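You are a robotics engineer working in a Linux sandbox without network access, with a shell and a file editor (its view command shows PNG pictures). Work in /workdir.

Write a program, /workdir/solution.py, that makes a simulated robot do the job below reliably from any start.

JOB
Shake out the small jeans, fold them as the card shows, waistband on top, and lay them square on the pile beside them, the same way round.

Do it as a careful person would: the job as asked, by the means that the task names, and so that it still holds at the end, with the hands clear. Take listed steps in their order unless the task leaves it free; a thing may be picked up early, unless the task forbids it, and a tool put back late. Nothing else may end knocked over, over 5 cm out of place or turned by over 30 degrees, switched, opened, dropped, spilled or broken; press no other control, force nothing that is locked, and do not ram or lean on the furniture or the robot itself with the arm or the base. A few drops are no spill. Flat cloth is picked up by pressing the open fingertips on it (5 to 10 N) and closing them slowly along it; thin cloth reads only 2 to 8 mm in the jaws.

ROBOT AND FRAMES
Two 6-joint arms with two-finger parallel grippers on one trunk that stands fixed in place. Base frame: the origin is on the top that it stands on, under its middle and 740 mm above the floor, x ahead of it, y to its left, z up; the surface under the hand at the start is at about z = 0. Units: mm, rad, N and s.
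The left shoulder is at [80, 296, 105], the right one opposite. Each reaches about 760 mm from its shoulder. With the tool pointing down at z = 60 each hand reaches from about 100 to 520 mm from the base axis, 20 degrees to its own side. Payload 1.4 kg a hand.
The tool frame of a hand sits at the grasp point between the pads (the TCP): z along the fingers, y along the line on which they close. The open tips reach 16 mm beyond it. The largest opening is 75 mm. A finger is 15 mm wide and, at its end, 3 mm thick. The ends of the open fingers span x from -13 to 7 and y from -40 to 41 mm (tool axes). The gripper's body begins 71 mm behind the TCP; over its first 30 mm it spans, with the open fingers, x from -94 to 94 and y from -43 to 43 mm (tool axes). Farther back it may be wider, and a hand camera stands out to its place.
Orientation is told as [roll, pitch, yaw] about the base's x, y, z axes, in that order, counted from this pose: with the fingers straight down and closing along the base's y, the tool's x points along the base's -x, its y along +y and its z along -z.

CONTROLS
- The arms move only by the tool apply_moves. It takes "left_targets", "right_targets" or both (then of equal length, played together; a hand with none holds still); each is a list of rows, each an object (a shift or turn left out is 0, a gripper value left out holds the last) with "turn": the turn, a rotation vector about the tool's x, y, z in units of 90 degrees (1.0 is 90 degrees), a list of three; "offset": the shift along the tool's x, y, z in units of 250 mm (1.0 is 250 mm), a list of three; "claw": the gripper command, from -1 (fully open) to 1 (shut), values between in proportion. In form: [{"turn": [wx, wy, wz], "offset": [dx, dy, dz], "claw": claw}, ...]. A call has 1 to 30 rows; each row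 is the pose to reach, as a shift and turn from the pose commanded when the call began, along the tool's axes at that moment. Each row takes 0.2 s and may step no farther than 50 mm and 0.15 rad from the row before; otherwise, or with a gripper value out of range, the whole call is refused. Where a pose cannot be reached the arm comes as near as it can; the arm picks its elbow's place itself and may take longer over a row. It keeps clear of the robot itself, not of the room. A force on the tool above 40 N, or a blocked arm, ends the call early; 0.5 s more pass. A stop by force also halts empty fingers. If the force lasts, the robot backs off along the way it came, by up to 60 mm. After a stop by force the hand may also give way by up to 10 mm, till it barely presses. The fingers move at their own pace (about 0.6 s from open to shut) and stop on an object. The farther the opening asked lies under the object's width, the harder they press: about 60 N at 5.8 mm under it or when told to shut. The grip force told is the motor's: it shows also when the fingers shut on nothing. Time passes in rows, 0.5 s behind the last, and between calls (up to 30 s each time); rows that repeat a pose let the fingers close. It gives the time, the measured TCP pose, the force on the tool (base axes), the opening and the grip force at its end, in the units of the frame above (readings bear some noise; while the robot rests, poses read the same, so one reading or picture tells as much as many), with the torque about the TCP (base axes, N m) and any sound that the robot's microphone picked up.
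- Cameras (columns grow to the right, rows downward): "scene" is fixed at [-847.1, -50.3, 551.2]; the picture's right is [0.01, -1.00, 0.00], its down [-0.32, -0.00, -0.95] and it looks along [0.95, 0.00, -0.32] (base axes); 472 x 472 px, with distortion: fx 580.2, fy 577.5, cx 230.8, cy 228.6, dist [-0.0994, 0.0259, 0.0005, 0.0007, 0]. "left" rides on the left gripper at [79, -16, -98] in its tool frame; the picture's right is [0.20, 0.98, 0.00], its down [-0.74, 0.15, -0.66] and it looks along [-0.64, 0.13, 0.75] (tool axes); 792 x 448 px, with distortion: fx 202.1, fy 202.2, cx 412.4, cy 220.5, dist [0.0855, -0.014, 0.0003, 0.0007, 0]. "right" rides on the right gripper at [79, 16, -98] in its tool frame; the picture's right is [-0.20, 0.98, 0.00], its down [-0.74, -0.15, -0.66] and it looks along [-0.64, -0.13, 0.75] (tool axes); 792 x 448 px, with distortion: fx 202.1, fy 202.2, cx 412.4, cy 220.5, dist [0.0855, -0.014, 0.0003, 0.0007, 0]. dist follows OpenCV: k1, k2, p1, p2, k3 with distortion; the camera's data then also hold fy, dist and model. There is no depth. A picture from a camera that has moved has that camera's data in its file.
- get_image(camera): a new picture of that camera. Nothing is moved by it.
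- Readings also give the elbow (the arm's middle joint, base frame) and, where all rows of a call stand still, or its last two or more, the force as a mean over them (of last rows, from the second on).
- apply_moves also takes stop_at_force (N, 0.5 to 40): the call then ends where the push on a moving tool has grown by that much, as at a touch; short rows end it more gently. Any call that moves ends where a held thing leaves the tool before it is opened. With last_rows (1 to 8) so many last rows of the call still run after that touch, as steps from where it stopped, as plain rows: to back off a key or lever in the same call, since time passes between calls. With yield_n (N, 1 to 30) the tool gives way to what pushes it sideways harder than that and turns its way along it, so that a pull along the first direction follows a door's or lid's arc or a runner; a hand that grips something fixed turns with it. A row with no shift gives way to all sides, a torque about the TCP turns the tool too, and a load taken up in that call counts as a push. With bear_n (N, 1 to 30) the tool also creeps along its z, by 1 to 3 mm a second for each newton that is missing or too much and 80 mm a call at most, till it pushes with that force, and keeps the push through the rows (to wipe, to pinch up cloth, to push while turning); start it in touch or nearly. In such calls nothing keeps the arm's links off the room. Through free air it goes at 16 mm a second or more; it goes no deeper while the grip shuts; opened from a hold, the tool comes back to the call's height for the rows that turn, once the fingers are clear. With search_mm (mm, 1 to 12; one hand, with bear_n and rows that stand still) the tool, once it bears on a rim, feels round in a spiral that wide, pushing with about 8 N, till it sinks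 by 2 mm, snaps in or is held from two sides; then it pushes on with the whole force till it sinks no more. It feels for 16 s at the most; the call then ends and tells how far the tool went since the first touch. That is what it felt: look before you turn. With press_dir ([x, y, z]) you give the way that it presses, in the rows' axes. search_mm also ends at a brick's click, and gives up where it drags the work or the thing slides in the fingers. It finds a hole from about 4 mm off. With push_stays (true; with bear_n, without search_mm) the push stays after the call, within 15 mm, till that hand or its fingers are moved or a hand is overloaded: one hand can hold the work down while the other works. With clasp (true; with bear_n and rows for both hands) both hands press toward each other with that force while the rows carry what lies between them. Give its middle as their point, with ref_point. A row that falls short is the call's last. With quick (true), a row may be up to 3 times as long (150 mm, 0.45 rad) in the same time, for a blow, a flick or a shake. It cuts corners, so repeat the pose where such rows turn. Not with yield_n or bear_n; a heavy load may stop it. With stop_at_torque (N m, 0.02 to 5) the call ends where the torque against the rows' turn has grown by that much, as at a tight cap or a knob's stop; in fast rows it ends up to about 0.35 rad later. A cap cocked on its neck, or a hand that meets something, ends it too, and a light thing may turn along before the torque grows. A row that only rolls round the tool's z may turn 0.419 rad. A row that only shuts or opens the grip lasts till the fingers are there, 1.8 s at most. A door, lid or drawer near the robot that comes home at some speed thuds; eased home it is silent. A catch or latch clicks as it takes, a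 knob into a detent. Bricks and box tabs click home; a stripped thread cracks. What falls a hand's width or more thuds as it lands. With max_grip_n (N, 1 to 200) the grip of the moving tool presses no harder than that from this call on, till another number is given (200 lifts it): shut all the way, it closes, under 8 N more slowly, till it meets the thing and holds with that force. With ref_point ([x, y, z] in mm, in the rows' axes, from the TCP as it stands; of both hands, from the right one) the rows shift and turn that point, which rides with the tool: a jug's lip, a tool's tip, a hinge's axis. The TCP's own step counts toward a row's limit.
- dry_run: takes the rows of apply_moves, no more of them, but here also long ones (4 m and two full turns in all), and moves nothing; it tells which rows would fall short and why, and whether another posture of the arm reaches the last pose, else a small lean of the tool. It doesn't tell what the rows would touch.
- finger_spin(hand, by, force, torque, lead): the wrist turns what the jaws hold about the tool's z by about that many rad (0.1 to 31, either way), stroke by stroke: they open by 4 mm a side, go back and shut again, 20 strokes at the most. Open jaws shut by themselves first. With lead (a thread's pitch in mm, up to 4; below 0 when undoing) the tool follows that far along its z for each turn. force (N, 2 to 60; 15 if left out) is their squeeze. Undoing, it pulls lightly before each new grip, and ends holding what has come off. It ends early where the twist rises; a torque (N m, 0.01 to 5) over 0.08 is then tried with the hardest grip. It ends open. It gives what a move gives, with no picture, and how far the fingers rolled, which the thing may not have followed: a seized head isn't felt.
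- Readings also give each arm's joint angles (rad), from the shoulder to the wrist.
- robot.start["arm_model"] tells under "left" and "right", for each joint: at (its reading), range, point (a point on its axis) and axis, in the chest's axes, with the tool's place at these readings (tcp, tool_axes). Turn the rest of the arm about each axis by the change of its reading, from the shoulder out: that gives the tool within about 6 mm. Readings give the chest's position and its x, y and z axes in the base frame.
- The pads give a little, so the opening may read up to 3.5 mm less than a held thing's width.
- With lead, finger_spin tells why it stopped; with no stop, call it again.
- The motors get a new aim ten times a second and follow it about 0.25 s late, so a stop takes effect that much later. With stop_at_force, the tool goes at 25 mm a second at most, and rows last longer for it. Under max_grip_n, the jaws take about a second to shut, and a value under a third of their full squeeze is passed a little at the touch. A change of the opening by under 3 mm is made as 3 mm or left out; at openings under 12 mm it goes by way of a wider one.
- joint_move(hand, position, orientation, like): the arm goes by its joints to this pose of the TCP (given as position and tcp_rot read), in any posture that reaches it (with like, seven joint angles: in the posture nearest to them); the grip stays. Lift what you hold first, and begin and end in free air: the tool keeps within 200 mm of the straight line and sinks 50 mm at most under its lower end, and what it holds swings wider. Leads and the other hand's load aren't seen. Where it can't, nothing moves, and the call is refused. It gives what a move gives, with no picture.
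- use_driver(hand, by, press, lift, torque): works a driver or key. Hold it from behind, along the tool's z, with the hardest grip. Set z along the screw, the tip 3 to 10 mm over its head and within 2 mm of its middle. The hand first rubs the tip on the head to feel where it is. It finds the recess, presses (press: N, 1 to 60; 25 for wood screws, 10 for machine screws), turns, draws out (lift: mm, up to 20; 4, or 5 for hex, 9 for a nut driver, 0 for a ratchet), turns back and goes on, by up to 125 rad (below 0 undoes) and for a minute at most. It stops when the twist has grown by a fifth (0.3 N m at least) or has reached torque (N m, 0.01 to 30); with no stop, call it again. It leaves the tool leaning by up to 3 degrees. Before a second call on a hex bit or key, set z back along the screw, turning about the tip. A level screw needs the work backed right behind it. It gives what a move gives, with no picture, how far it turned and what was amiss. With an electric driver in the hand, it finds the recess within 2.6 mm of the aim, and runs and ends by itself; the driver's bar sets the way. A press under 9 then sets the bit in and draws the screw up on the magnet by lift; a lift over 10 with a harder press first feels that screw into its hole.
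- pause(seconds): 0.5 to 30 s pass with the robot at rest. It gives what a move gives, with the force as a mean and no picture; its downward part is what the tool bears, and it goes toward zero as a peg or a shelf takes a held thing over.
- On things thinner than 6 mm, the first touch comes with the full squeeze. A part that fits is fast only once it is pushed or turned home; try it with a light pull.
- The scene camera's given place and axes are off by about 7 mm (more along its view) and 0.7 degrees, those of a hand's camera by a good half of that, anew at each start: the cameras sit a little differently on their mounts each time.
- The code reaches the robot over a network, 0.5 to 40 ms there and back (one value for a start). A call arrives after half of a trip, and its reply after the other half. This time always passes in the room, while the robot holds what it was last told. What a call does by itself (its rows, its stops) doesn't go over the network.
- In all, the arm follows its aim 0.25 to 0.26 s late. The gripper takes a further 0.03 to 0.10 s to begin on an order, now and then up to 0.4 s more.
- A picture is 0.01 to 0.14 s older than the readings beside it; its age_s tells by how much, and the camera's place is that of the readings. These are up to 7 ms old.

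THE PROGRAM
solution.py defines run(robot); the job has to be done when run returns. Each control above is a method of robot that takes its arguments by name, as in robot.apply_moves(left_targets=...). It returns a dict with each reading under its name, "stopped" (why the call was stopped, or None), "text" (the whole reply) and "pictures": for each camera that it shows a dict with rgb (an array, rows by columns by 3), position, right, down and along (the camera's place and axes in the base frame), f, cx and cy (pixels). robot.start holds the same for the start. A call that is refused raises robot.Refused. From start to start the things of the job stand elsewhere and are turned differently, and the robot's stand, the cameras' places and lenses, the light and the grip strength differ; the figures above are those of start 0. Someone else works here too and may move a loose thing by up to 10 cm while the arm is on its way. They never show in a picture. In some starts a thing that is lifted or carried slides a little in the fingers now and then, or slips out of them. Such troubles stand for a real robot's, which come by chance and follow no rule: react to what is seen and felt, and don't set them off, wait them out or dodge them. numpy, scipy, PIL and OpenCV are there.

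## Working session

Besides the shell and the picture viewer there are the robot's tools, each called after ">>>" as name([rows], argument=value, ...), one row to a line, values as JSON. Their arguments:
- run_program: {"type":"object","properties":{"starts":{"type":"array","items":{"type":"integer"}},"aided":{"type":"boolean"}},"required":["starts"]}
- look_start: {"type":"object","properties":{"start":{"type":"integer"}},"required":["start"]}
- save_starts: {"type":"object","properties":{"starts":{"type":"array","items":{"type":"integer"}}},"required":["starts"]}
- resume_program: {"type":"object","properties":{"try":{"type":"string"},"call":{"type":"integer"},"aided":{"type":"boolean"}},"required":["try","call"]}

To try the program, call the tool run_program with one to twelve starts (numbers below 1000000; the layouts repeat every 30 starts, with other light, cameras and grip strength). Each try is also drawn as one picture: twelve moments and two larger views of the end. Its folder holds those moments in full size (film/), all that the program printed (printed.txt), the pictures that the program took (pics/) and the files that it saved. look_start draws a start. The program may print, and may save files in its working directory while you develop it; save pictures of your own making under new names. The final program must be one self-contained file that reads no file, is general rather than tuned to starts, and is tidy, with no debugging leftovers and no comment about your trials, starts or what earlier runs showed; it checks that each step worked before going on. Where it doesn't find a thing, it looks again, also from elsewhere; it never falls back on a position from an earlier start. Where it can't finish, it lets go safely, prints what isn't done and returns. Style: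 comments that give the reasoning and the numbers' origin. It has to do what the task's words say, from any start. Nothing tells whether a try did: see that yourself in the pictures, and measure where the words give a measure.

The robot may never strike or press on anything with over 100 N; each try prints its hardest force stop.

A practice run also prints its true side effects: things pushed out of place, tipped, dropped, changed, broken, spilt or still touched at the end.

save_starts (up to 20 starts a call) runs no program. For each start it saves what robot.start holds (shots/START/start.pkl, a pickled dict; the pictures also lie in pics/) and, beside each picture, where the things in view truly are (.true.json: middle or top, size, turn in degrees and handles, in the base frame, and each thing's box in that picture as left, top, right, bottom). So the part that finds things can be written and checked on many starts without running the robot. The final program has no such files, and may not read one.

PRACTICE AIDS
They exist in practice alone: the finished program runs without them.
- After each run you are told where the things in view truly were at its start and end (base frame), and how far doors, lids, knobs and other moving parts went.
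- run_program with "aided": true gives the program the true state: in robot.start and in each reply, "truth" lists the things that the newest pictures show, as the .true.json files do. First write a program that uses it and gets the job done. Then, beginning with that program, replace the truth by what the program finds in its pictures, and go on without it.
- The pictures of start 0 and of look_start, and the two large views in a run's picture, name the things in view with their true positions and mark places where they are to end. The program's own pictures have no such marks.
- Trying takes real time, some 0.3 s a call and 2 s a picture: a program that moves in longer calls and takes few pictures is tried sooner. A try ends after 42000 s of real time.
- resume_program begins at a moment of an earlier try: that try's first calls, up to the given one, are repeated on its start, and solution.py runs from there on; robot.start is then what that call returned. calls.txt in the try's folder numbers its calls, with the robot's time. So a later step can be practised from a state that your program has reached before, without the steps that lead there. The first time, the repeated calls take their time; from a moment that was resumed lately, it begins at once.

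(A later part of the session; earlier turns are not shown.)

View /workdir/tmp/a.png

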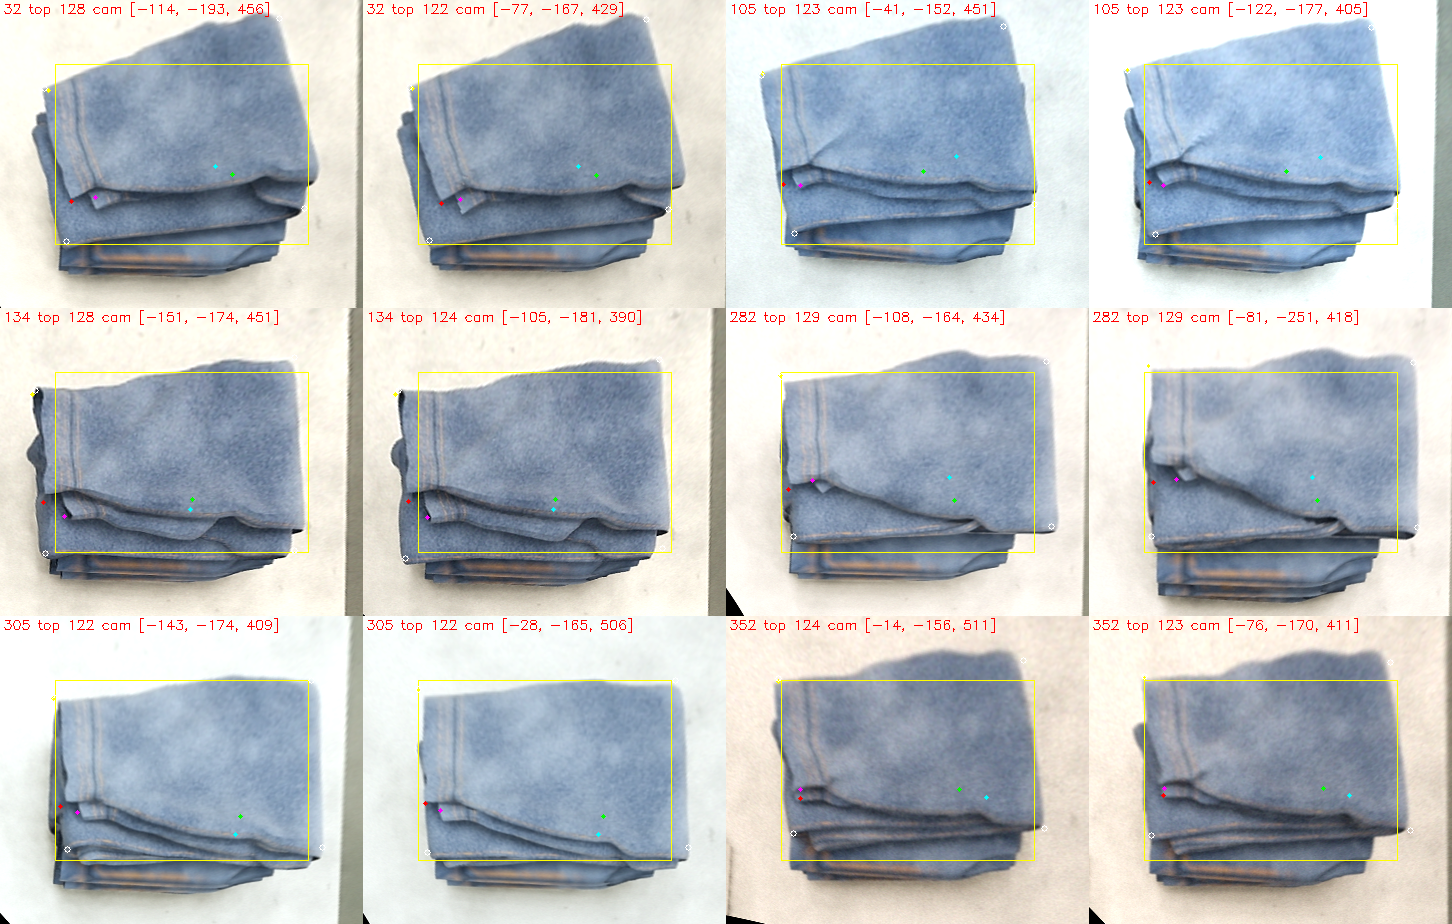

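```bash
cd /workdir; wc -l fin/*.py; cat fin/g_steps.py
```

```text
  189 fin/a_arms.py
  167 fin/b_plan.py
  126 fin/c_move.py
  192 fin/d_cam.py
  152 fin/e_find.py
   76 fin/f_grip.py
  396 fin/g_steps.py
 1298 total
# ------------------------------------------------------------------ step 1: looking round
# Postures (see Q_LOW) from which the cameras see the table from 40 cm up, well over the card. They differ in
# every wrist joint, as the calibration needs. The right hand's second one looks down on the table's right end.
RIGHT_VIEWS = [(-0.35, -0.4, 0, -0.22, -0.25, 1.9), (-0.67, 0.48, -0.82, -0.52, -0.63, 1.45),
               (0.19, -0.37, 0.19, -0.15, -0.62, 0.25), (0.5, -0.4, 0, -0.22, -0.25, 1.9)]
LEFT_VIEWS = [(-0.6, -0.4, 0, -0.22, 0.25, -1.9), (-1.15, -0.4, 0, -0.22, 0.25, -1.9),
              (-1.2, -0.37, 0.19, -0.15, 0.62, -0.25), (-1.25, -0.45, 0, -0.22, -0.25, 1.9)]
LEFT_RAISED = np.array([-0.05, -0.45, -0.2, -0.2, 0, -0.2])
LEFT_WATCHING = (-1.05, -0.57, -0.01, -0.29, 0.05, 2.0)         # beside the card, looking along its foot
LEFT_ASIDE = (-0.58, -0.66, 0.14, -0.34, -0.35, 1.95)           # 9 cm farther off, out of the hanging jeans' way


def leave_wall(left):
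    """The left hand starts between the wall and the card's end: it backs out, wrist first, before it rises."""
    out = left.reach(left.tip + TABLE.at(-80, -20, 20), wrist_angles(left.joints) - [0.15, 0, 0])
    try:
        left.follow([np.clip(out, Q_LOW, Q_HIGH), LEFT_RAISED])
    except Trouble:     # it brushed the wall
        left.follow([left.shifted(left.joints, TABLE.at(-30, -40, 20)), LEFT_RAISED])


def calibrated_views(arm, views, known=()):
    pics = [arm.first_picture]
    for nudge in (0.0, 0.1):
        for view in views:
            arm.go(np.array(view) + nudge * np.array([1, 0, -1, 0, 1, 0]))
            pics.append(arm.picture())
        fitted = calibrate(arm, pics, known)
        if fitted is not None:
            return fitted[1:]
    raise Trouble("the %s hand's camera could not be calibrated" % arm.side)


def survey(left, right):
    """Calibrate both hands and find the card and the pile. Returns the points of the heap."""
    room = right.room
    leave_wall(left)
    near = calibrated_views(right, RIGHT_VIEWS)
    right.go(RIGHT_VIEWS[0])
    pics = near + calibrated_views(left, LEFT_VIEWS, near)
    room.card = find_card(pics) or look_for(right, TABLE.area((150, 600), (250, 350), 130),
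                                            lambda pic: find_card(pics + [pic]), "the card")
    left.go(LEFT_WATCHING)

    def sort_out(pic):
        pieces = cloth_in(room, near + [pic])
        if len(pieces) > 1:
            place = pieces[0].mean(0)
            room.pile = find_pile(room, pic, place, pile_top(near, place))
        return max(pieces[1:], key=len) if room.pile else None

    heap = sort_out(near.pop(1))
    return look_for(right, TABLE.area((300, 800), (-150, 150), 0), sort_out, "the pile") if heap is None else heap


def watch(left):
    """A picture of the working place, from the left hand."""
    left.go(LEFT_WATCHING)
    return left.picture()


def look_at_jeans(arm, points, height, read):
    """A new chart of the jeans that were last seen at these points, their points now, and what read makes of both."""
    def find(pic):
        chart = Chart(pic, height)
        pieces = [p for p in patches(arm.room, chart.denim) if np.median(arm.room.pile_gap(p)) > 30]
        found = read(chart, max(pieces, key=len)) if pieces else None
        return found and (chart, max(pieces, key=len), found)

    middle, long, wide = box(points)
    return look_for(arm, middle.area((-long / 2, long / 2), (-wide / 2, wide / 2), 10), find, "the pair of jeans")


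# ------------------------------------------------------------------ step 2: shaking out
def work_axes(room, needed=595):
    """The table's axes, shifted to the left if the pile leaves less than the needed stretch of x free."""
    return TABLE.moved(min(TABLE.of(room.pile.middle.origin)[0] - room.pile.width / 2 - needed, 0), 0)


def hanging(room, x, y, z, towards, rise, weights=(3, 1, 1), slack=6):
    """A knot for the hand that holds one corner of the band, with the jaws one over the other."""
    return Knot(work_axes(room).at(x, y, z), TABLE.pointing(towards, rise, 90), weights, slack)


NIP = 22
ALOFT = (140, 85, 670, 95, 10, 2)       # by a corner, the jeans hang 625 mm long, and the arm sags 25 mm


def peel(arm, heap):
    """One leg lies folded across the waistband: take it by its tip and lay it back, away from the band.

    Returns where the band's corner should then lie. The distances are those of jeans dropped in this way.
    """
    for _ in range(3):
        chart, heap, axes = look_at_jeans(arm, heap, 8.0, lambda chart, points: heap_axes(points))
        tip = Frame(outermost(heap, 0.41 * axes.x - 0.91 * axes.y, 6), axes.angle)
        # The leg unfolds at 110 degrees, but the arm's base may stand there. 255 mm out it is still slack.
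        ends = [axes.moved(25, 10, 110 + off).at(255, 0) for off in sorted(range(-60, 61, 3), key=abs)]
        over, end = axes.at(42, 18), max(ends, key=lambda place: min(length(place - arm.base), 178))
        swing = np.clip(np.degrees(bearing(end - arm.base) - bearing(over - arm.base)), -70, 70)
        back = [Knot(place + z * UP, axes.closing(k * swing), (0.6, 0.1, 0.2), slack) for place, z, k, slack in
                ((over, 300, 0, 10), ((over + end) / 2, 220, 0.5, 15), (end, 85, 1, 10), (end, 150, 1, 15))]
        way = pinch(arm, Grip(tip.moved(-40, 53), 6, FULL_OPEN, 0, 0, FULL_OPEN, 7, np.eye(3)), chart, back)
        if way is not None and arm.width > 1.5:
            arm.follow(way[:-1], 40)
            let_go(arm, way[-1:], 50, 45)
            return axes.moved(-22, -80, -10)
        if way is not None:
            let_go(arm, way[:2], 50)
    raise Trouble("the upper leg could not be gripped")


def take_corner(arm, corner):
    """Nip the waistband's free corner, where it is folded at the side seam, and hang the jeans from it."""
    def find(pic):
        chart = Chart(pic, 8.0)
        found = find_corner(patch_near(room, chart, corner.origin), corner, (15, 85), 15, 35)
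        return found and (chart, found)

    room = arm.room
    aloft = hanging(room, *ALOFT)
    for bite in (NIP, NIP + 3, NIP + 6):       # a deeper bite holds more surely, but puckers the band
        chart, corner = look_for(arm, corner.area((-40, 180), (-30, 90), 5), find, "the waistband")
        turn = np.degrees(corner.angle - TABLE.angle)
        up = [hanging(room, *work_axes(room).of(corner.origin + k * (aloft.tip - corner.origin)), z, towards, rise, 0.4, 11)
              for k, z, towards, rise in ((0.25, 178, turn, -65), (0.65, 455, (turn + 95) / 2, -15))]
        way = pinch(arm, Grip(corner.moved(bite, 14, 180), 4, bite + 24, 1.5, 15, 5.6, 6, HALF_TURN), chart, up + [aloft])
        if way is not None and arm.width > 1.5:
            return arm.follow(way)
        if way is not None:
            let_go(arm, way[:2], 40)
    raise Trouble("the waistband could not be gripped")


# ------------------------------------------------------------------ step 3: leg on leg
# Two ways to lay the waist out, as knots (see hanging). The jeans are drawn along the table till the band's lower corner,
# 200 mm under the hand, meets it; the hand then draws the band towards the robot, so that this corner trails out flat.
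LAYS = [[(220, 115, 480, 110, -10), (380, 130, 350, 110, -45), (520, 130, 235, 120, -70), (505, 20, 170, 120, -70),
         (480, -80, 110, 105, -60), (470, -170, 35, 90, -50)],
        [(200, 105, 480, 60, -10), (350, 120, 340, 50, -50), (480, 135, 200, 60, -80), (430, 40, 150, 70, -75),
         (420, -70, 110, 80, -60), (470, -170, 35, 90, -50)]]
BACK_ALOFT = [(430, -20, 250, 90, -50, 0.5, 10), (300, 60, 480, 85, -10, 0.5, 10), ALOFT]


def free_corner(room, pic):
    """The band's far corner after a lay, unless it is tucked under: then the outline is blunt there."""
    axes = work_axes(room)
    points = patch_near(room, Chart(pic, 9.0), axes.at(350, 0))
    points = points[(axes.of(points)[0] > 330) & (room.pile_gap(points) > 15)]
    if len(points):
        corner = outermost(points, axes.moved(0, 0, 45).x, 2)
        return corner if opening_angle(points, corner) < 118 else None


def spread(arm, lay):
    """Shake the jeans and lay their waist out flat, keeping hold. Returns the place of the band's other corner."""
    room = arm.room
    shake(arm)
    way = arm.plan([hanging(room, *k, 0.5, 11) for k in lay[:2]] + [hanging(room, *k) for k in lay[2:-1]]
                   + [hanging(room, *lay[-1], (10, 2, 2), 3)])
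    arm.follow(way[:3], 38)
    arm.follow(way[3:], 32)
    check_hold(arm)
    return free_corner(room, watch(arm.other))


def side_seam(pic, guess):
    """The band's lower corner in a picture from just above it, as axes: x down the side seam, y along the band."""
    chart = Chart(pic, 8.0)
    points = Chart.POINTS[ndimage.binary_opening((chart.blue > 0.14) & (chart.light > 0.2), iterations=2)]
    near = points[length(points - guess.origin) < 55]
    if len(near) < 30:
        return guess
    guess = Frame(outermost(near, guess.moved(0, 0, -135).x, 3), guess.angle)
    seam = find_corner(points, guess, (8, 50), 12, 22)
    return seam if seam and abs(seam.angle - guess.angle) < 0.5 else guess


PIN = 19
BOTH_HALVES = 3.5       # half of the band, two layers, reads 3 mm in the jaws; both halves read 4 or more


def join_corners(arm, corner):
    """Lay the held corner on the other one and grip both. Tells whether the jaws hold both.

    Let go, the fold would spring back. So one finger keeps it pinned while the other reaches past the lower corner.
    """
    # As the band is folded over, the lower corner rolls outward by some 25 mm: keep looking at it on the way.
    start = arm.here.tip * [1, 1, 0]
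    seam = Frame(corner + TABLE.at(0, 25), bearing(corner - start) + np.radians(85))
    for arc in (((0.15, 75, -25, (8, 0.3, 0.3), 5), (0.55, 105, 0, (8, 0.3, 0.3), 5)),
                ((0.8, 85, 0, (8, 0.3, 0.3), 4), (0.94, 55, 0, (20, 2, 2), 2)), ((0.98, 52, 0, (20, 2, 2), 2),)):
        spot = seam.moved(22, PIN, -85)
        arm.follow(arm.plan([Knot(start + k * (spot.origin - start) + z * UP, TABLE.closing(95 - 20 * k, -tilt), *how)
                             for k, z, tilt, *how in arc]), 30)
        seam = side_seam(arm.picture(), seam)
    grip = Grip(seam.moved(22, PIN, -85), 8, 48, 6, 22, 11, 6, np.eye(3))
    wide = np.r_[np.arange(16, grip.opening - 3, 9.0), grip.opening]
    reach = [(w, jaws(grip, w - 3, tilt=tilt)) for w, tilt in zip(wide, np.linspace(-3, -9, len(wide)))]
    reach += [(grip.opening, jaws(grip, grip.opening, tilt=tilt)) for tilt in (0, None)]
    openings, knots = zip(*reach, *closing(grip))
    q = steer(arm, [jaws(grip, 4, tilt=0), *knots, *lifting(grip)], arm.aim)
    above = arm.shifted(q[0], 24 * UP)
    arm.play(arm.paced([above], 20) + [above])
    pressed = q[1:-2] + touch_down(arm, q[0], grip.force)
    stroke(arm, pressed[:len(reach)], openings, grip.force)
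    stroke(arm, pressed[len(reach):], openings[len(reach):], grip.force)
    arm.follow([q[-2:]])
    check_hold(arm)
    return arm.width > BOTH_HALVES


def holding(frame, x, y, z, towards, rise, roll=0, weights=(1, 3, 1), slack=3):
    return Knot(frame.at(x, y, z), frame.pointing(towards, rise, roll), weights, slack)


HOIST = [(445, 130, 400, 75, -10, 0, 0.5, 12), (325, 135, 620, 95, 22, 0, 0.5, 10), (16, 150, 665, 180, 28)]


def hoist(arm):
    """Hang the jeans by the joined corners, so that leg falls on leg. Tells whether both corners stayed in the jaws."""
    arm.other.go(LEFT_ASIDE)
    # The hand first leans away from the pile, so that the wrist unwinds the right way round.
    away = Knot(arm.here.tip + TABLE.at(-30, -8, 100), TABLE.closing(85, -15) @ turn_about(1, np.radians(-27)), 0.5, 8)
    arm.follow(arm.plan([away] + [holding(TABLE, *k) for k in HOIST]))
    check_hold(arm)
    return arm.width > BOTH_HALVES


def flat(frame, x, y, z, towards=90, rise=0, roll=0, weights=3, slack=3):
    """A knot for the hand that holds the band flat. The angles are the band's; the fingers cross it at 15 degrees."""
    return Knot(frame.at(x, y, z), frame.pointing(towards, rise, roll) @ turn_about(1, np.radians(-15)), weights, slack)


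MEETING, MEETING_HEIGHT = TABLE.moved(118, 118, 127), 305.0
LEFT_IN = [(70, 45, -15), (20, -8, -8), (16, -32, -5), (24, -57, -5), (45, -43, -28), (58, -21, -52)]
RIGHT_IN = [(0, 0, 5, -25), (12, -30, 10, -35), (43, -40, 10, -35), (43, -40, 0, -30)]


def grip_flat(right, left):
    """Held by its very corner, the band droops and curls. The left hand holds it while the right one takes half of it."""
    band, z = MEETING, MEETING_HEIGHT
    right.follow(right.plan([holding(band, 30, 60, 480, 50, 5, 0, 1, 8), holding(band, 0, 0, z, 50, -15, 0, 8, 1)]))
    right.settle()
    way = plan(left, [holding(band, x, 0, z + up, 180, rise, 0, 60, 1) for x, up, rise in LEFT_IN])
    left.play(left.way_to(way[0][-1], FULL_OPEN))
    trim = left.settle()
    left.follow(way[1:4], 25, (trim, trim))
    left.squeeze(0)
    held = left.width > BOTH_HALVES
    if held:
        left.follow(way[4:], 25, (trim, trim))
        way = right.plan([flat(band, x, 0, z + up, towards, 5, roll, 20, 1) for x, up, towards, roll in RIGHT_IN])
        right.follow(way[:1], 30)
        trim = right.settle(1)
        for legs, opening in ((way[1:2], 26), (way[2:], 46)):
            right.squeeze(opening)
            right.follow(legs, 20, (trim, trim))
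        right.squeeze(0)
    left.squeeze(45)
    left.follow(left.plan([holding(band, 130, 0, z + 70, 180, -40, 0, 1, 5)]))
    left.go(LEFT_ASIDE)
    check_hold(right)
    return held


def halve(arm):
    """Fold the waist side seam on side seam; the hand ends up holding both halves of the band, flat."""
    for lay in 3 * LAYS:
        corner = spread(arm, lay)
        joined = corner is not None and join_corners(arm, corner)
        if joined and hoist(arm) and grip_flat(arm, arm.other):
            return
        arm.follow(arm.plan([hanging(arm.room, *k) for k in BACK_ALOFT[-1 if joined else 0:]]))
    raise Trouble("the corners of the waistband could not be joined")


# ------------------------------------------------------------------ step 4: the first fold of three
def lane_in(room):
    """Axes for drawing the jeans out: from beside the mast, past the card, to where the fold will lie, short of the pile."""
    axes = work_axes(room, 570)
    clear = -room.card.foot.of(axes.at(430, 0))[1]
    middle = np.clip(clear - 95, 102, 140)
    start, band = axes.at(16, min(middle + 30, 150)), axes.at(300, middle)
    return Frame(band, bearing(band - start)).moved(226, 0)


RAISE = [(-80, 0, 400, 90, -10, -25, 0.5, 12), (-230, 0, 620, 90, 5, -45, 0.5, 10), (-500, 0, 650, 85, 9, -45, 10)]
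DRAG = [(-495, 0, 590, 85, 5, -45), (-350, 0, 555, 85, 3, -45), (-295, 0, 520, 85, 0, -40), (-200, 0, 450, 90, 0, -30),
        (-80, 0, 355, 90, 0, -20), (0, 0, 260, 90, 0, -15), (25, 0, 195, 90, 0, -15)]
FOLD_BACK = [(480, 92, 145, 90, 0, -20), (415, 98, 150, 90, -5, -35), (340, 108, 135, 90, -12, -55), (280, 120, 100, 90, -18, -78),
             (256, 116, 70, 90, -22, -90, 3, 1.5), (244, 100, 46, 90, -28, -90, 3, 1.5), (240, 80, 28, 90, -32, -90, 3, 1.5)]


def find_legs(room, pic, lane):
    """The corner of the hems at the side seam, as axes along the legs, and how wide both legs lie together."""
    points = patch_near(room, Chart(pic, 6.0), lane.at(-300, -45))
    x, y = lane.of(points)
    if len(points):
        hem = np.percentile(x, 0.5)
        legs = find_corner(points, lane.moved(hem, np.percentile(y[x < hem + 200], 5)), (20, 200), 100, 45)
        if legs is not None:
            x, y = legs.of(points)
            return legs, np.ptp(np.percentile(y[x < 200], [0.3, 99.7]))
    return None, np.inf


def draw_out(arm, lane):
    """Hang the halved jeans, shake them, and draw them out along the lane, hems first, till leg lies on leg."""
    arm.follow(arm.plan([flat(lane, *RAISE[-1])]))
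    for widest in (150, 150, 155, 160, 170):        # one leg is 120 mm wide at the knee
        shake(arm)
        way = arm.plan([flat(lane, *k) for k in DRAG])
        trim = arm.settle(1)
        arm.follow(way, 36, (trim, 0.5 * trim))
        check_hold(arm)
        legs, width = find_legs(arm.room, watch(arm.other), lane)
        if width < widest:
            return legs, 0.5 * trim
        arm.other.go(LEFT_ASIDE)
        arm.follow(arm.plan([flat(lane, *k) for k in RAISE]))
    raise Trouble("the legs would not lie on each other")


def fold_waist_back(arm, legs, trim):
    """Lay the waist back over the legs and let go of it."""
    way = arm.plan([flat(legs, *k) for k in FOLD_BACK])
    arm.follow(way[:4], 32, (trim, 0.4 * trim))
    arm.follow(way[4:], 25, (0.4 * trim, 0.3 * trim))
    check_hold(arm)
    let_go(arm, arm.plan(backing_off(arm.here)), 26)


# ------------------------------------------------------------------ step 5: the second fold, onto the pile
BITE = 33
ONTO_PILE = [(-215, 245, 0), (-200, 185, 15), (-138, 135, 25), (-63, 95, 40), (-18, 55, 55), (0, 22, 60)]


def look_at_pile(arm):
    room = arm.room
    pile = room.pile
    return look_for(arm, pile.middle.area((-150, 150), (-125, 125), pile.top),
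                    lambda pic: find_pile(room, pic, pile.middle.origin, pile.top), "the pile")


def lay_on_pile(arm, legs):
    """Pinch the band with the legs under it, and lay the packet on the pile, fold first; the hems tuck under."""
    room = arm.room
    pile = room.pile = look_at_pile(arm)
    points = legs.area((0, 420), (0, 170), 0)
    for bite in (BITE, BITE + 5, BITE + 10):
        chart, points, band = look_at_jeans(arm, points, 20.0, lambda chart, points: find_band(chart, points, legs.x))
        spot = band.moved(bite, 0, 180)
        # The hand must lean to reach the pile, but within 30 cm of the arm's base its camera would then meet that.
        lean = turn_about(1, -np.radians(np.interp(length(spot.origin - arm.base), (260, 300), (20, 40))))
        end = pile.middle.moved((band.of(points)[0].max() - bite) / 2 + 16, 0)
        turn = (np.degrees(end.angle - spot.angle) + 180) % 360 - 180
        knots = [Knot(spot.at(x, 0, z), spot.closing(k * turn, -tilt) @ lean, weights, 6) for x, z, k, tilt, weights in
                 ((-47, 130, 0, 20, (1, 4, 1)), (-142, 225, 0.15, 0, (1, 4, 1)), (-222, 325, 0.5, 0, (0.3, 2, 0.3)))]
        knots += [Knot(end.at(x, 0, pile.top + 8 + z), end.closing(0, -tilt) @ lean,
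                       *(((1, 4, 1), 2) if z > 60 else (3, 1.5))) for x, z, tilt in ONTO_PILE]
        way = pinch(arm, Grip(spot, 20, FULL_OPEN, 12, 15, 22, 9, lean), chart, knots + backing_off(knots[-1]))
        if way is not None and arm.width > 9:
            arm.follow(way[:6], 32)
            check_hold(arm)
            trim = arm.settle(1)
            arm.follow(way[6:-3], 24, (trim, 0.3 * trim))
            return let_go(arm, way[-3:], 42, 25)
        if way is not None:
            let_go(arm, way[:2], 60)
    raise Trouble("the folded jeans could not be gripped")


PATS = [(-80, 55), (-80, 0), (-80, -55), (98, -50), (98, 48)]


def smooth_down(arm):
    """Pat down the fold, which stands open in a loop, and the band's ends, which the pinch has lifted."""
    pile = arm.room.pile
    turn = pile.middle.closing(0) @ turn_about(1, np.radians(-35))
    way = plan(arm, [Knot(pile.middle.at(x, y, pile.top + z), turn, 0.5, 1) for x, y in PATS for z in (85, 30, 85)])
    arm.play(arm.way_to(way[0][-1], 25, pile.top + 70))
    for over, down, up in zip(way[::3], way[1::3], way[2::3]):
        arm.play(arm.paced([over]) + [over[-1], (over[-1] + down[-1]) / 2, down[-1]] + [arm.pressing(down[-1], 6)] * 3
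                 + [down[-1], up[-1]])


def run(robot):
    room = Room()
    left, right = Arm(robot, room, "left"), Arm(robot, room, "right")
    left.other, right.other = right, left
    take_corner(right, peel(right, survey(left, right)))
    halve(right)
    legs, trim = draw_out(right, lane_in(room))
    fold_waist_back(right, legs, trim)
    lay_on_pile(right, legs)
```

```bash
cd /workdir; cat fin/f_grip.py fin/e_find.py
```

```text
# ------------------------------------------------------------------ gripping
# A way to pinch cloth off the table. One fingertip presses on it at the spot, at this height, and stays there. The
# other begins an opening away along the spot's x, lower by drop (tilting the tool by up to so many degrees), and
# sweeps the cloth in. The hand stands still once the jaws are a bunch apart. hand turns the tool about the grip.
Grip = namedtuple("Grip", "spot height opening drop tilt bunch force hand")


def jaws(grip, width, above=0.0, weights=100.0, slack=0.5, tilt=None):
    """The knot for a grip's jaws at this width."""
    if tilt is None:
        tilt = min(np.degrees(np.arcsin(min(grip.drop / width, 1.0))), grip.tilt)
    turn = grip.spot.closing(0, -tilt)
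    return Knot(grip.spot.at(0, 0, grip.height + above) + turn[:, 1] * width / 2, turn @ grip.hand, weights, slack)


def closing(grip):
    """Openings and knots that shut a grip slowly; the fingers trail their order by 3 mm."""
    return [(w, jaws(grip, max(w + 3, grip.bunch))) for w in np.r_[np.arange(grip.opening - 8, 0, -8.0), 0.0, 0.0]]


def touch_down(arm, q, force):
    """From just above a posture, come down to it and press. Returns the trim found on the way."""
    trim = arm.settle()
    arm.play([arm.shifted(q, 10 * UP) + trim, q + trim, arm.pressing(q + trim, force - 1)])
    return trim


def stroke(arm, postures, openings, force):
    """Work the jaws while the fingertips press. A slight wiggle keeps each row from waiting for the fingers."""
    arm.play([(arm.pressing(arm.shifted(q, 0.7 * (-1) ** k * arm.pose_at(q)[1][:, 0]), force), opening)
              for k, (q, opening) in enumerate(zip(postures, openings))])


def lifting(grip):
    return [jaws(grip, grip.bunch, 5, 30, 1), jaws(grip, grip.bunch, 45, 5, 2)]


def pinch(arm, grip, chart, then):
    """Make a grip and return the way on, up and through the knots then; None if the cloth left its place in the chart."""
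    down = [jaws(grip, grip.opening, *how) for how in ((85, (4, 1, 1), 4), (40, 20, 1), (0, 60, 1))]
    way = plan(arm, down + lifting(grip) + then)
    openings, knots = zip(*closing(grip))
    q = steer(arm, [jaws(grip, grip.opening), *knots], way[2][-1])
    arm.play(arm.way_to(way[0][-1], PEEK, 70.0))
    if changed(chart, Chart(arm.picture(), chart.height), grip.spot.origin) > 0.08:
        return None
    arm.play([(way[1][-1], grip.opening)] + [arm.shifted(q[0], 22 * UP)] * 2)
    trim = touch_down(arm, q[0], grip.force)
    stroke(arm, q[1:] + trim, openings, grip.force)
    return way[3:]


def let_go(arm, way, opening, mm=30.0):
    """Ease off, open the jaws and leave along a way."""
    arm.play([(arm.shifted(arm.aim, 5 * UP), opening)] * 2 + arm.paced(way, mm))


def backing_off(knot):
    """Knots that draw the fingers out along themselves, so that they drag nothing, and then up."""
    tip, turn = knot.tip, knot.turn
    return [Knot(tip - back * turn[:, 2] + up * UP, turn, weights, slack)
            for back, up, weights, slack in ((20, 6, 3, 2), (75, 15, 3, 2), (75, 75, 0.3, 6))]


def check_hold(arm):
    if arm.width < 1.2:     # shut on nothing, the jaws read 0; one layer of denim reads 2
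        raise Trouble("the jeans slipped out of the hand")


def shake(arm):
    """Two quick dips of a hand's breadth drop the creases out of what hangs from the hand."""
    high, low = arm.aim, arm.shifted(arm.aim, -70 * UP)
    arm.play([low, low, high, high] * 2 + [high] * 2, quick=True)
    check_hold(arm)


# ------------------------------------------------------------------ finding things
def agreement(pics, points, contrast):
    """How well pictures from different places agree on the marks at a grid of points; only a true surface scores."""
    marks = []
    for pic in pics:
        rgb, seen = sampled(pic, points)
        light = np.log(rgb[..., 0] + 10)
        spots = cv2.GaussianBlur(light, (0, 0), 0.8) - cv2.GaussianBlur(light, (0, 0), 2.0)
        marks.append(np.tanh(spots / contrast) * ndimage.binary_erosion(seen, iterations=4, border_value=1))
    return np.sum(marks, 0) ** 2 - np.square(marks).sum(0)


def find_card(pics):
    """The card: the leaning plane on which the pictures agree about its print."""
    def columns(foot, cell):
        x, s = np.meshgrid(np.arange(-400, 400, cell), np.arange(0, CARD_TOP / np.cos(CARD_LEAN), cell))
        return x[0], agreement(pics, foot.at(x, s * np.sin(CARD_LEAN), s * np.cos(CARD_LEAN)), 0.15).sum(0)

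    foot = TABLE.moved(380, 240)        # the middle of the back of the table
    for cell, step, n in ((8.0, 16.0, 6), (4.0, 5.0, 2)):
        feet = [foot.moved(0, i * step, j * step / 4.4) for i in range(-n, n + 1) for j in range(-n, n + 1)]
        foot = max(feet, key=lambda f: columns(f, cell)[1].sum())
    x, score = columns(foot, cell)
    first, last = (x[np.argmax(np.cumsum(score) > share * score.sum())] for share in (0.06, 0.94))
    if 280 < last - first < 460:        # the print fills most of its width, but is not quite centred
        return Card(foot.moved((first + last) / 2 + 15, 0), CARD_HALF + 20)


def patches(room, denim):
    """The points of each piece of denim that lies in front of the card, whose print is blue too."""
    denim = denim & (room.card.foot.of(Chart.POINTS)[1] < 20) & (length(Chart.POINTS) > MAST_FOOT)
    labels, n = ndimage.label(ndimage.binary_fill_holes(ndimage.binary_opening(denim, iterations=2)))
    pieces = [Chart.POINTS[labels == k + 1] for k in range(n)]
    return [piece for piece in pieces if area(piece) > 12000]       # a third of a folded pair


def area(points):
    return len(points) * Chart.CELL ** 2


def patch_near(room, chart, place):
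    """The piece of denim that lies nearest to a place; no points if there is none."""
    return min(patches(room, chart.denim), key=lambda piece: length(piece - place).min(), default=np.zeros((0, 3)))


def box(points):
    """The smallest rectangle round some points: axes at its middle with x along it, its length and its width."""
    middle, size, angle = cv2.minAreaRect(points[:, :2].astype(np.float32))
    return Frame(middle, np.radians(angle + 90 * (size[1] > size[0]))), max(size), min(size)


def squareness(points):
    return area(points) / np.prod(box(points)[1:])


def cloth_in(room, pics):
    """The pieces of denim on which most of the pictures agree, the squarest first."""
    charts = [Chart(pic, 15.0) for pic in pics]
    agreed = 2 * np.sum([chart.denim for chart in charts], 0) > np.sum([chart.seen for chart in charts], 0)
    return sorted(patches(room, agreed & (TABLE.of(Chart.POINTS)[0] > 25)), key=squareness, reverse=True)


def find_pile(room, pic, near, top):
    """The pile that stands near a place, if its top lies at this height."""
    chart = Chart(pic, top)
    points = patch_near(room, chart, near)
    if room.pile and area(points) > 1.2 * room.pile.length * room.pile.width:       # the jeans lie close behind its edge
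        points = points[room.pile_gap(points) < 5]
    if not len(points):
        return None
    middle, long, wide = box(points)
    if abs(long - FOLDED_LENGTH) > 45 or abs(wide - FOLDED_WIDTH) > 50:
        return None
    # The least blue spots are the yellow stitches and the label, and they crowd at the waistband.
    x, y = middle.of(Chart.POINTS)
    inner = (abs(x) < long / 2 - 14) & (abs(y) < wide / 2 - 45)
    stitches = x[inner & (chart.blue < np.percentile(chart.blue[inner], 4))]
    return Pile(middle.moved(0, 0, 180 * (np.median(stitches) < 0)), long, wide, top)


def pile_top(pics, near):
    """The height at which the pictures agree on the stitches of the top pair."""
    x, y = np.meshgrid(np.arange(-150, 150, 2.5), np.arange(-150, 150, 2.5))
    return max(np.arange(30, 130, 3.0), key=lambda z: agreement(pics, Frame(near, 0).at(x, y, z), 0.05).sum())


def heap_axes(points):
    """Axes at the middle of the heap, with x pointing away from the leg that trails out of it."""
    middle = points.mean(0)
    far = length(points - middle)
    leg = points[(far > far.max() - 110) & (length(points - points[far.argmax()]) < 180)]
    return Frame(middle, bearing(middle - leg.mean(0)))


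def outermost(points, direction, depth):
    far = points @ direction
    return points[far > far.max() - depth].mean(0)


def find_corner(points, guess, span, depth, doubt):
    """A corner of cloth within doubt of a guess, as axes: x along its straight edge, y into the cloth.

    The edge is fitted over a span of x; the corner is where a strip of this depth along the edge ends.
    """
    marks = np.arange(*span, 5.0)
    for _ in range(2):
        x, y = guess.of(points)
        rim = np.array([y[(abs(y) < doubt) & (abs(x - m) < 2.5)].min(initial=doubt) for m in marks]) - Chart.CELL / 2
        a, b = least_squares(lambda k: k[0] + k[1] * marks - rim, [np.median(rim), 0], loss="cauchy", f_scale=2.0).x
        straight = np.mean((abs(a + b * marks - rim) < 4) & (abs(rim) < doubt - 4))
        guess = guess.moved(0, a, np.degrees(np.arctan(b)))
        x, y = guess.of(points)
        strip = x[(y > 4) & (y < depth) & (abs(x) < doubt)]
        if len(strip) < 10:
            return None
        end = np.percentile(strip, 2)
        guess = guess.moved(end, 0)
    if straight > 0.6 and abs(end) < doubt / 2:
        return guess


def opening_angle(points, corner):
    """The angle of a corner in degrees, from how much of a ring round it is cloth."""
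    far = length(points - corner)
    return 360 * area(points[(far > 20) & (far < 55)]) / (np.pi * (55 ** 2 - 20 ** 2))


def find_band(chart, points, towards_fold):
    """Axes where the edge of the band, laid back on the legs, crosses their middle line; x points at the fold."""
    middle, long, _ = box(points)
    middle = middle.moved(0, 0, 180 * (middle.x @ towards_fold < 0))
    near = length(Chart.POINTS - middle.origin) < 110
    cells, blue = Chart.POINTS[near], chart.blue[near]

    def blueness(line):
        x, y = line.of(cells)
        return blue[(abs(x) < 7) & (abs(y - 10) < 28)].mean()

    # Its two rows of yellow stitches, 20 mm inside the edge, make the least blue stripe across the cloth.
    lines = [middle.moved(x, 0, turn) for x in range(-50, 70, 2) for turn in range(-15, 16, 5)]
    scores = [blueness(line) for line in lines]
    if long < 2 * FOLDED_LENGTH and min(scores) < np.median(scores) - 0.05:
        return Frame(lines[np.argmin(scores)].origin, middle.angle).moved(-20, 0)


def changed(before, after, place):
    """The share of the table round a place that one chart shows bare and the other well inside the cloth."""
    both = before.seen & after.seen & (length(Chart.POINTS - place) < 150)
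    wide, now = (ndimage.binary_dilation(chart.denim | ~chart.seen, iterations=6) for chart in (before, after))
    return (both & ((after.denim & ~wide) | (before.denim & ~now))).sum() / (both.sum() + 1)
```

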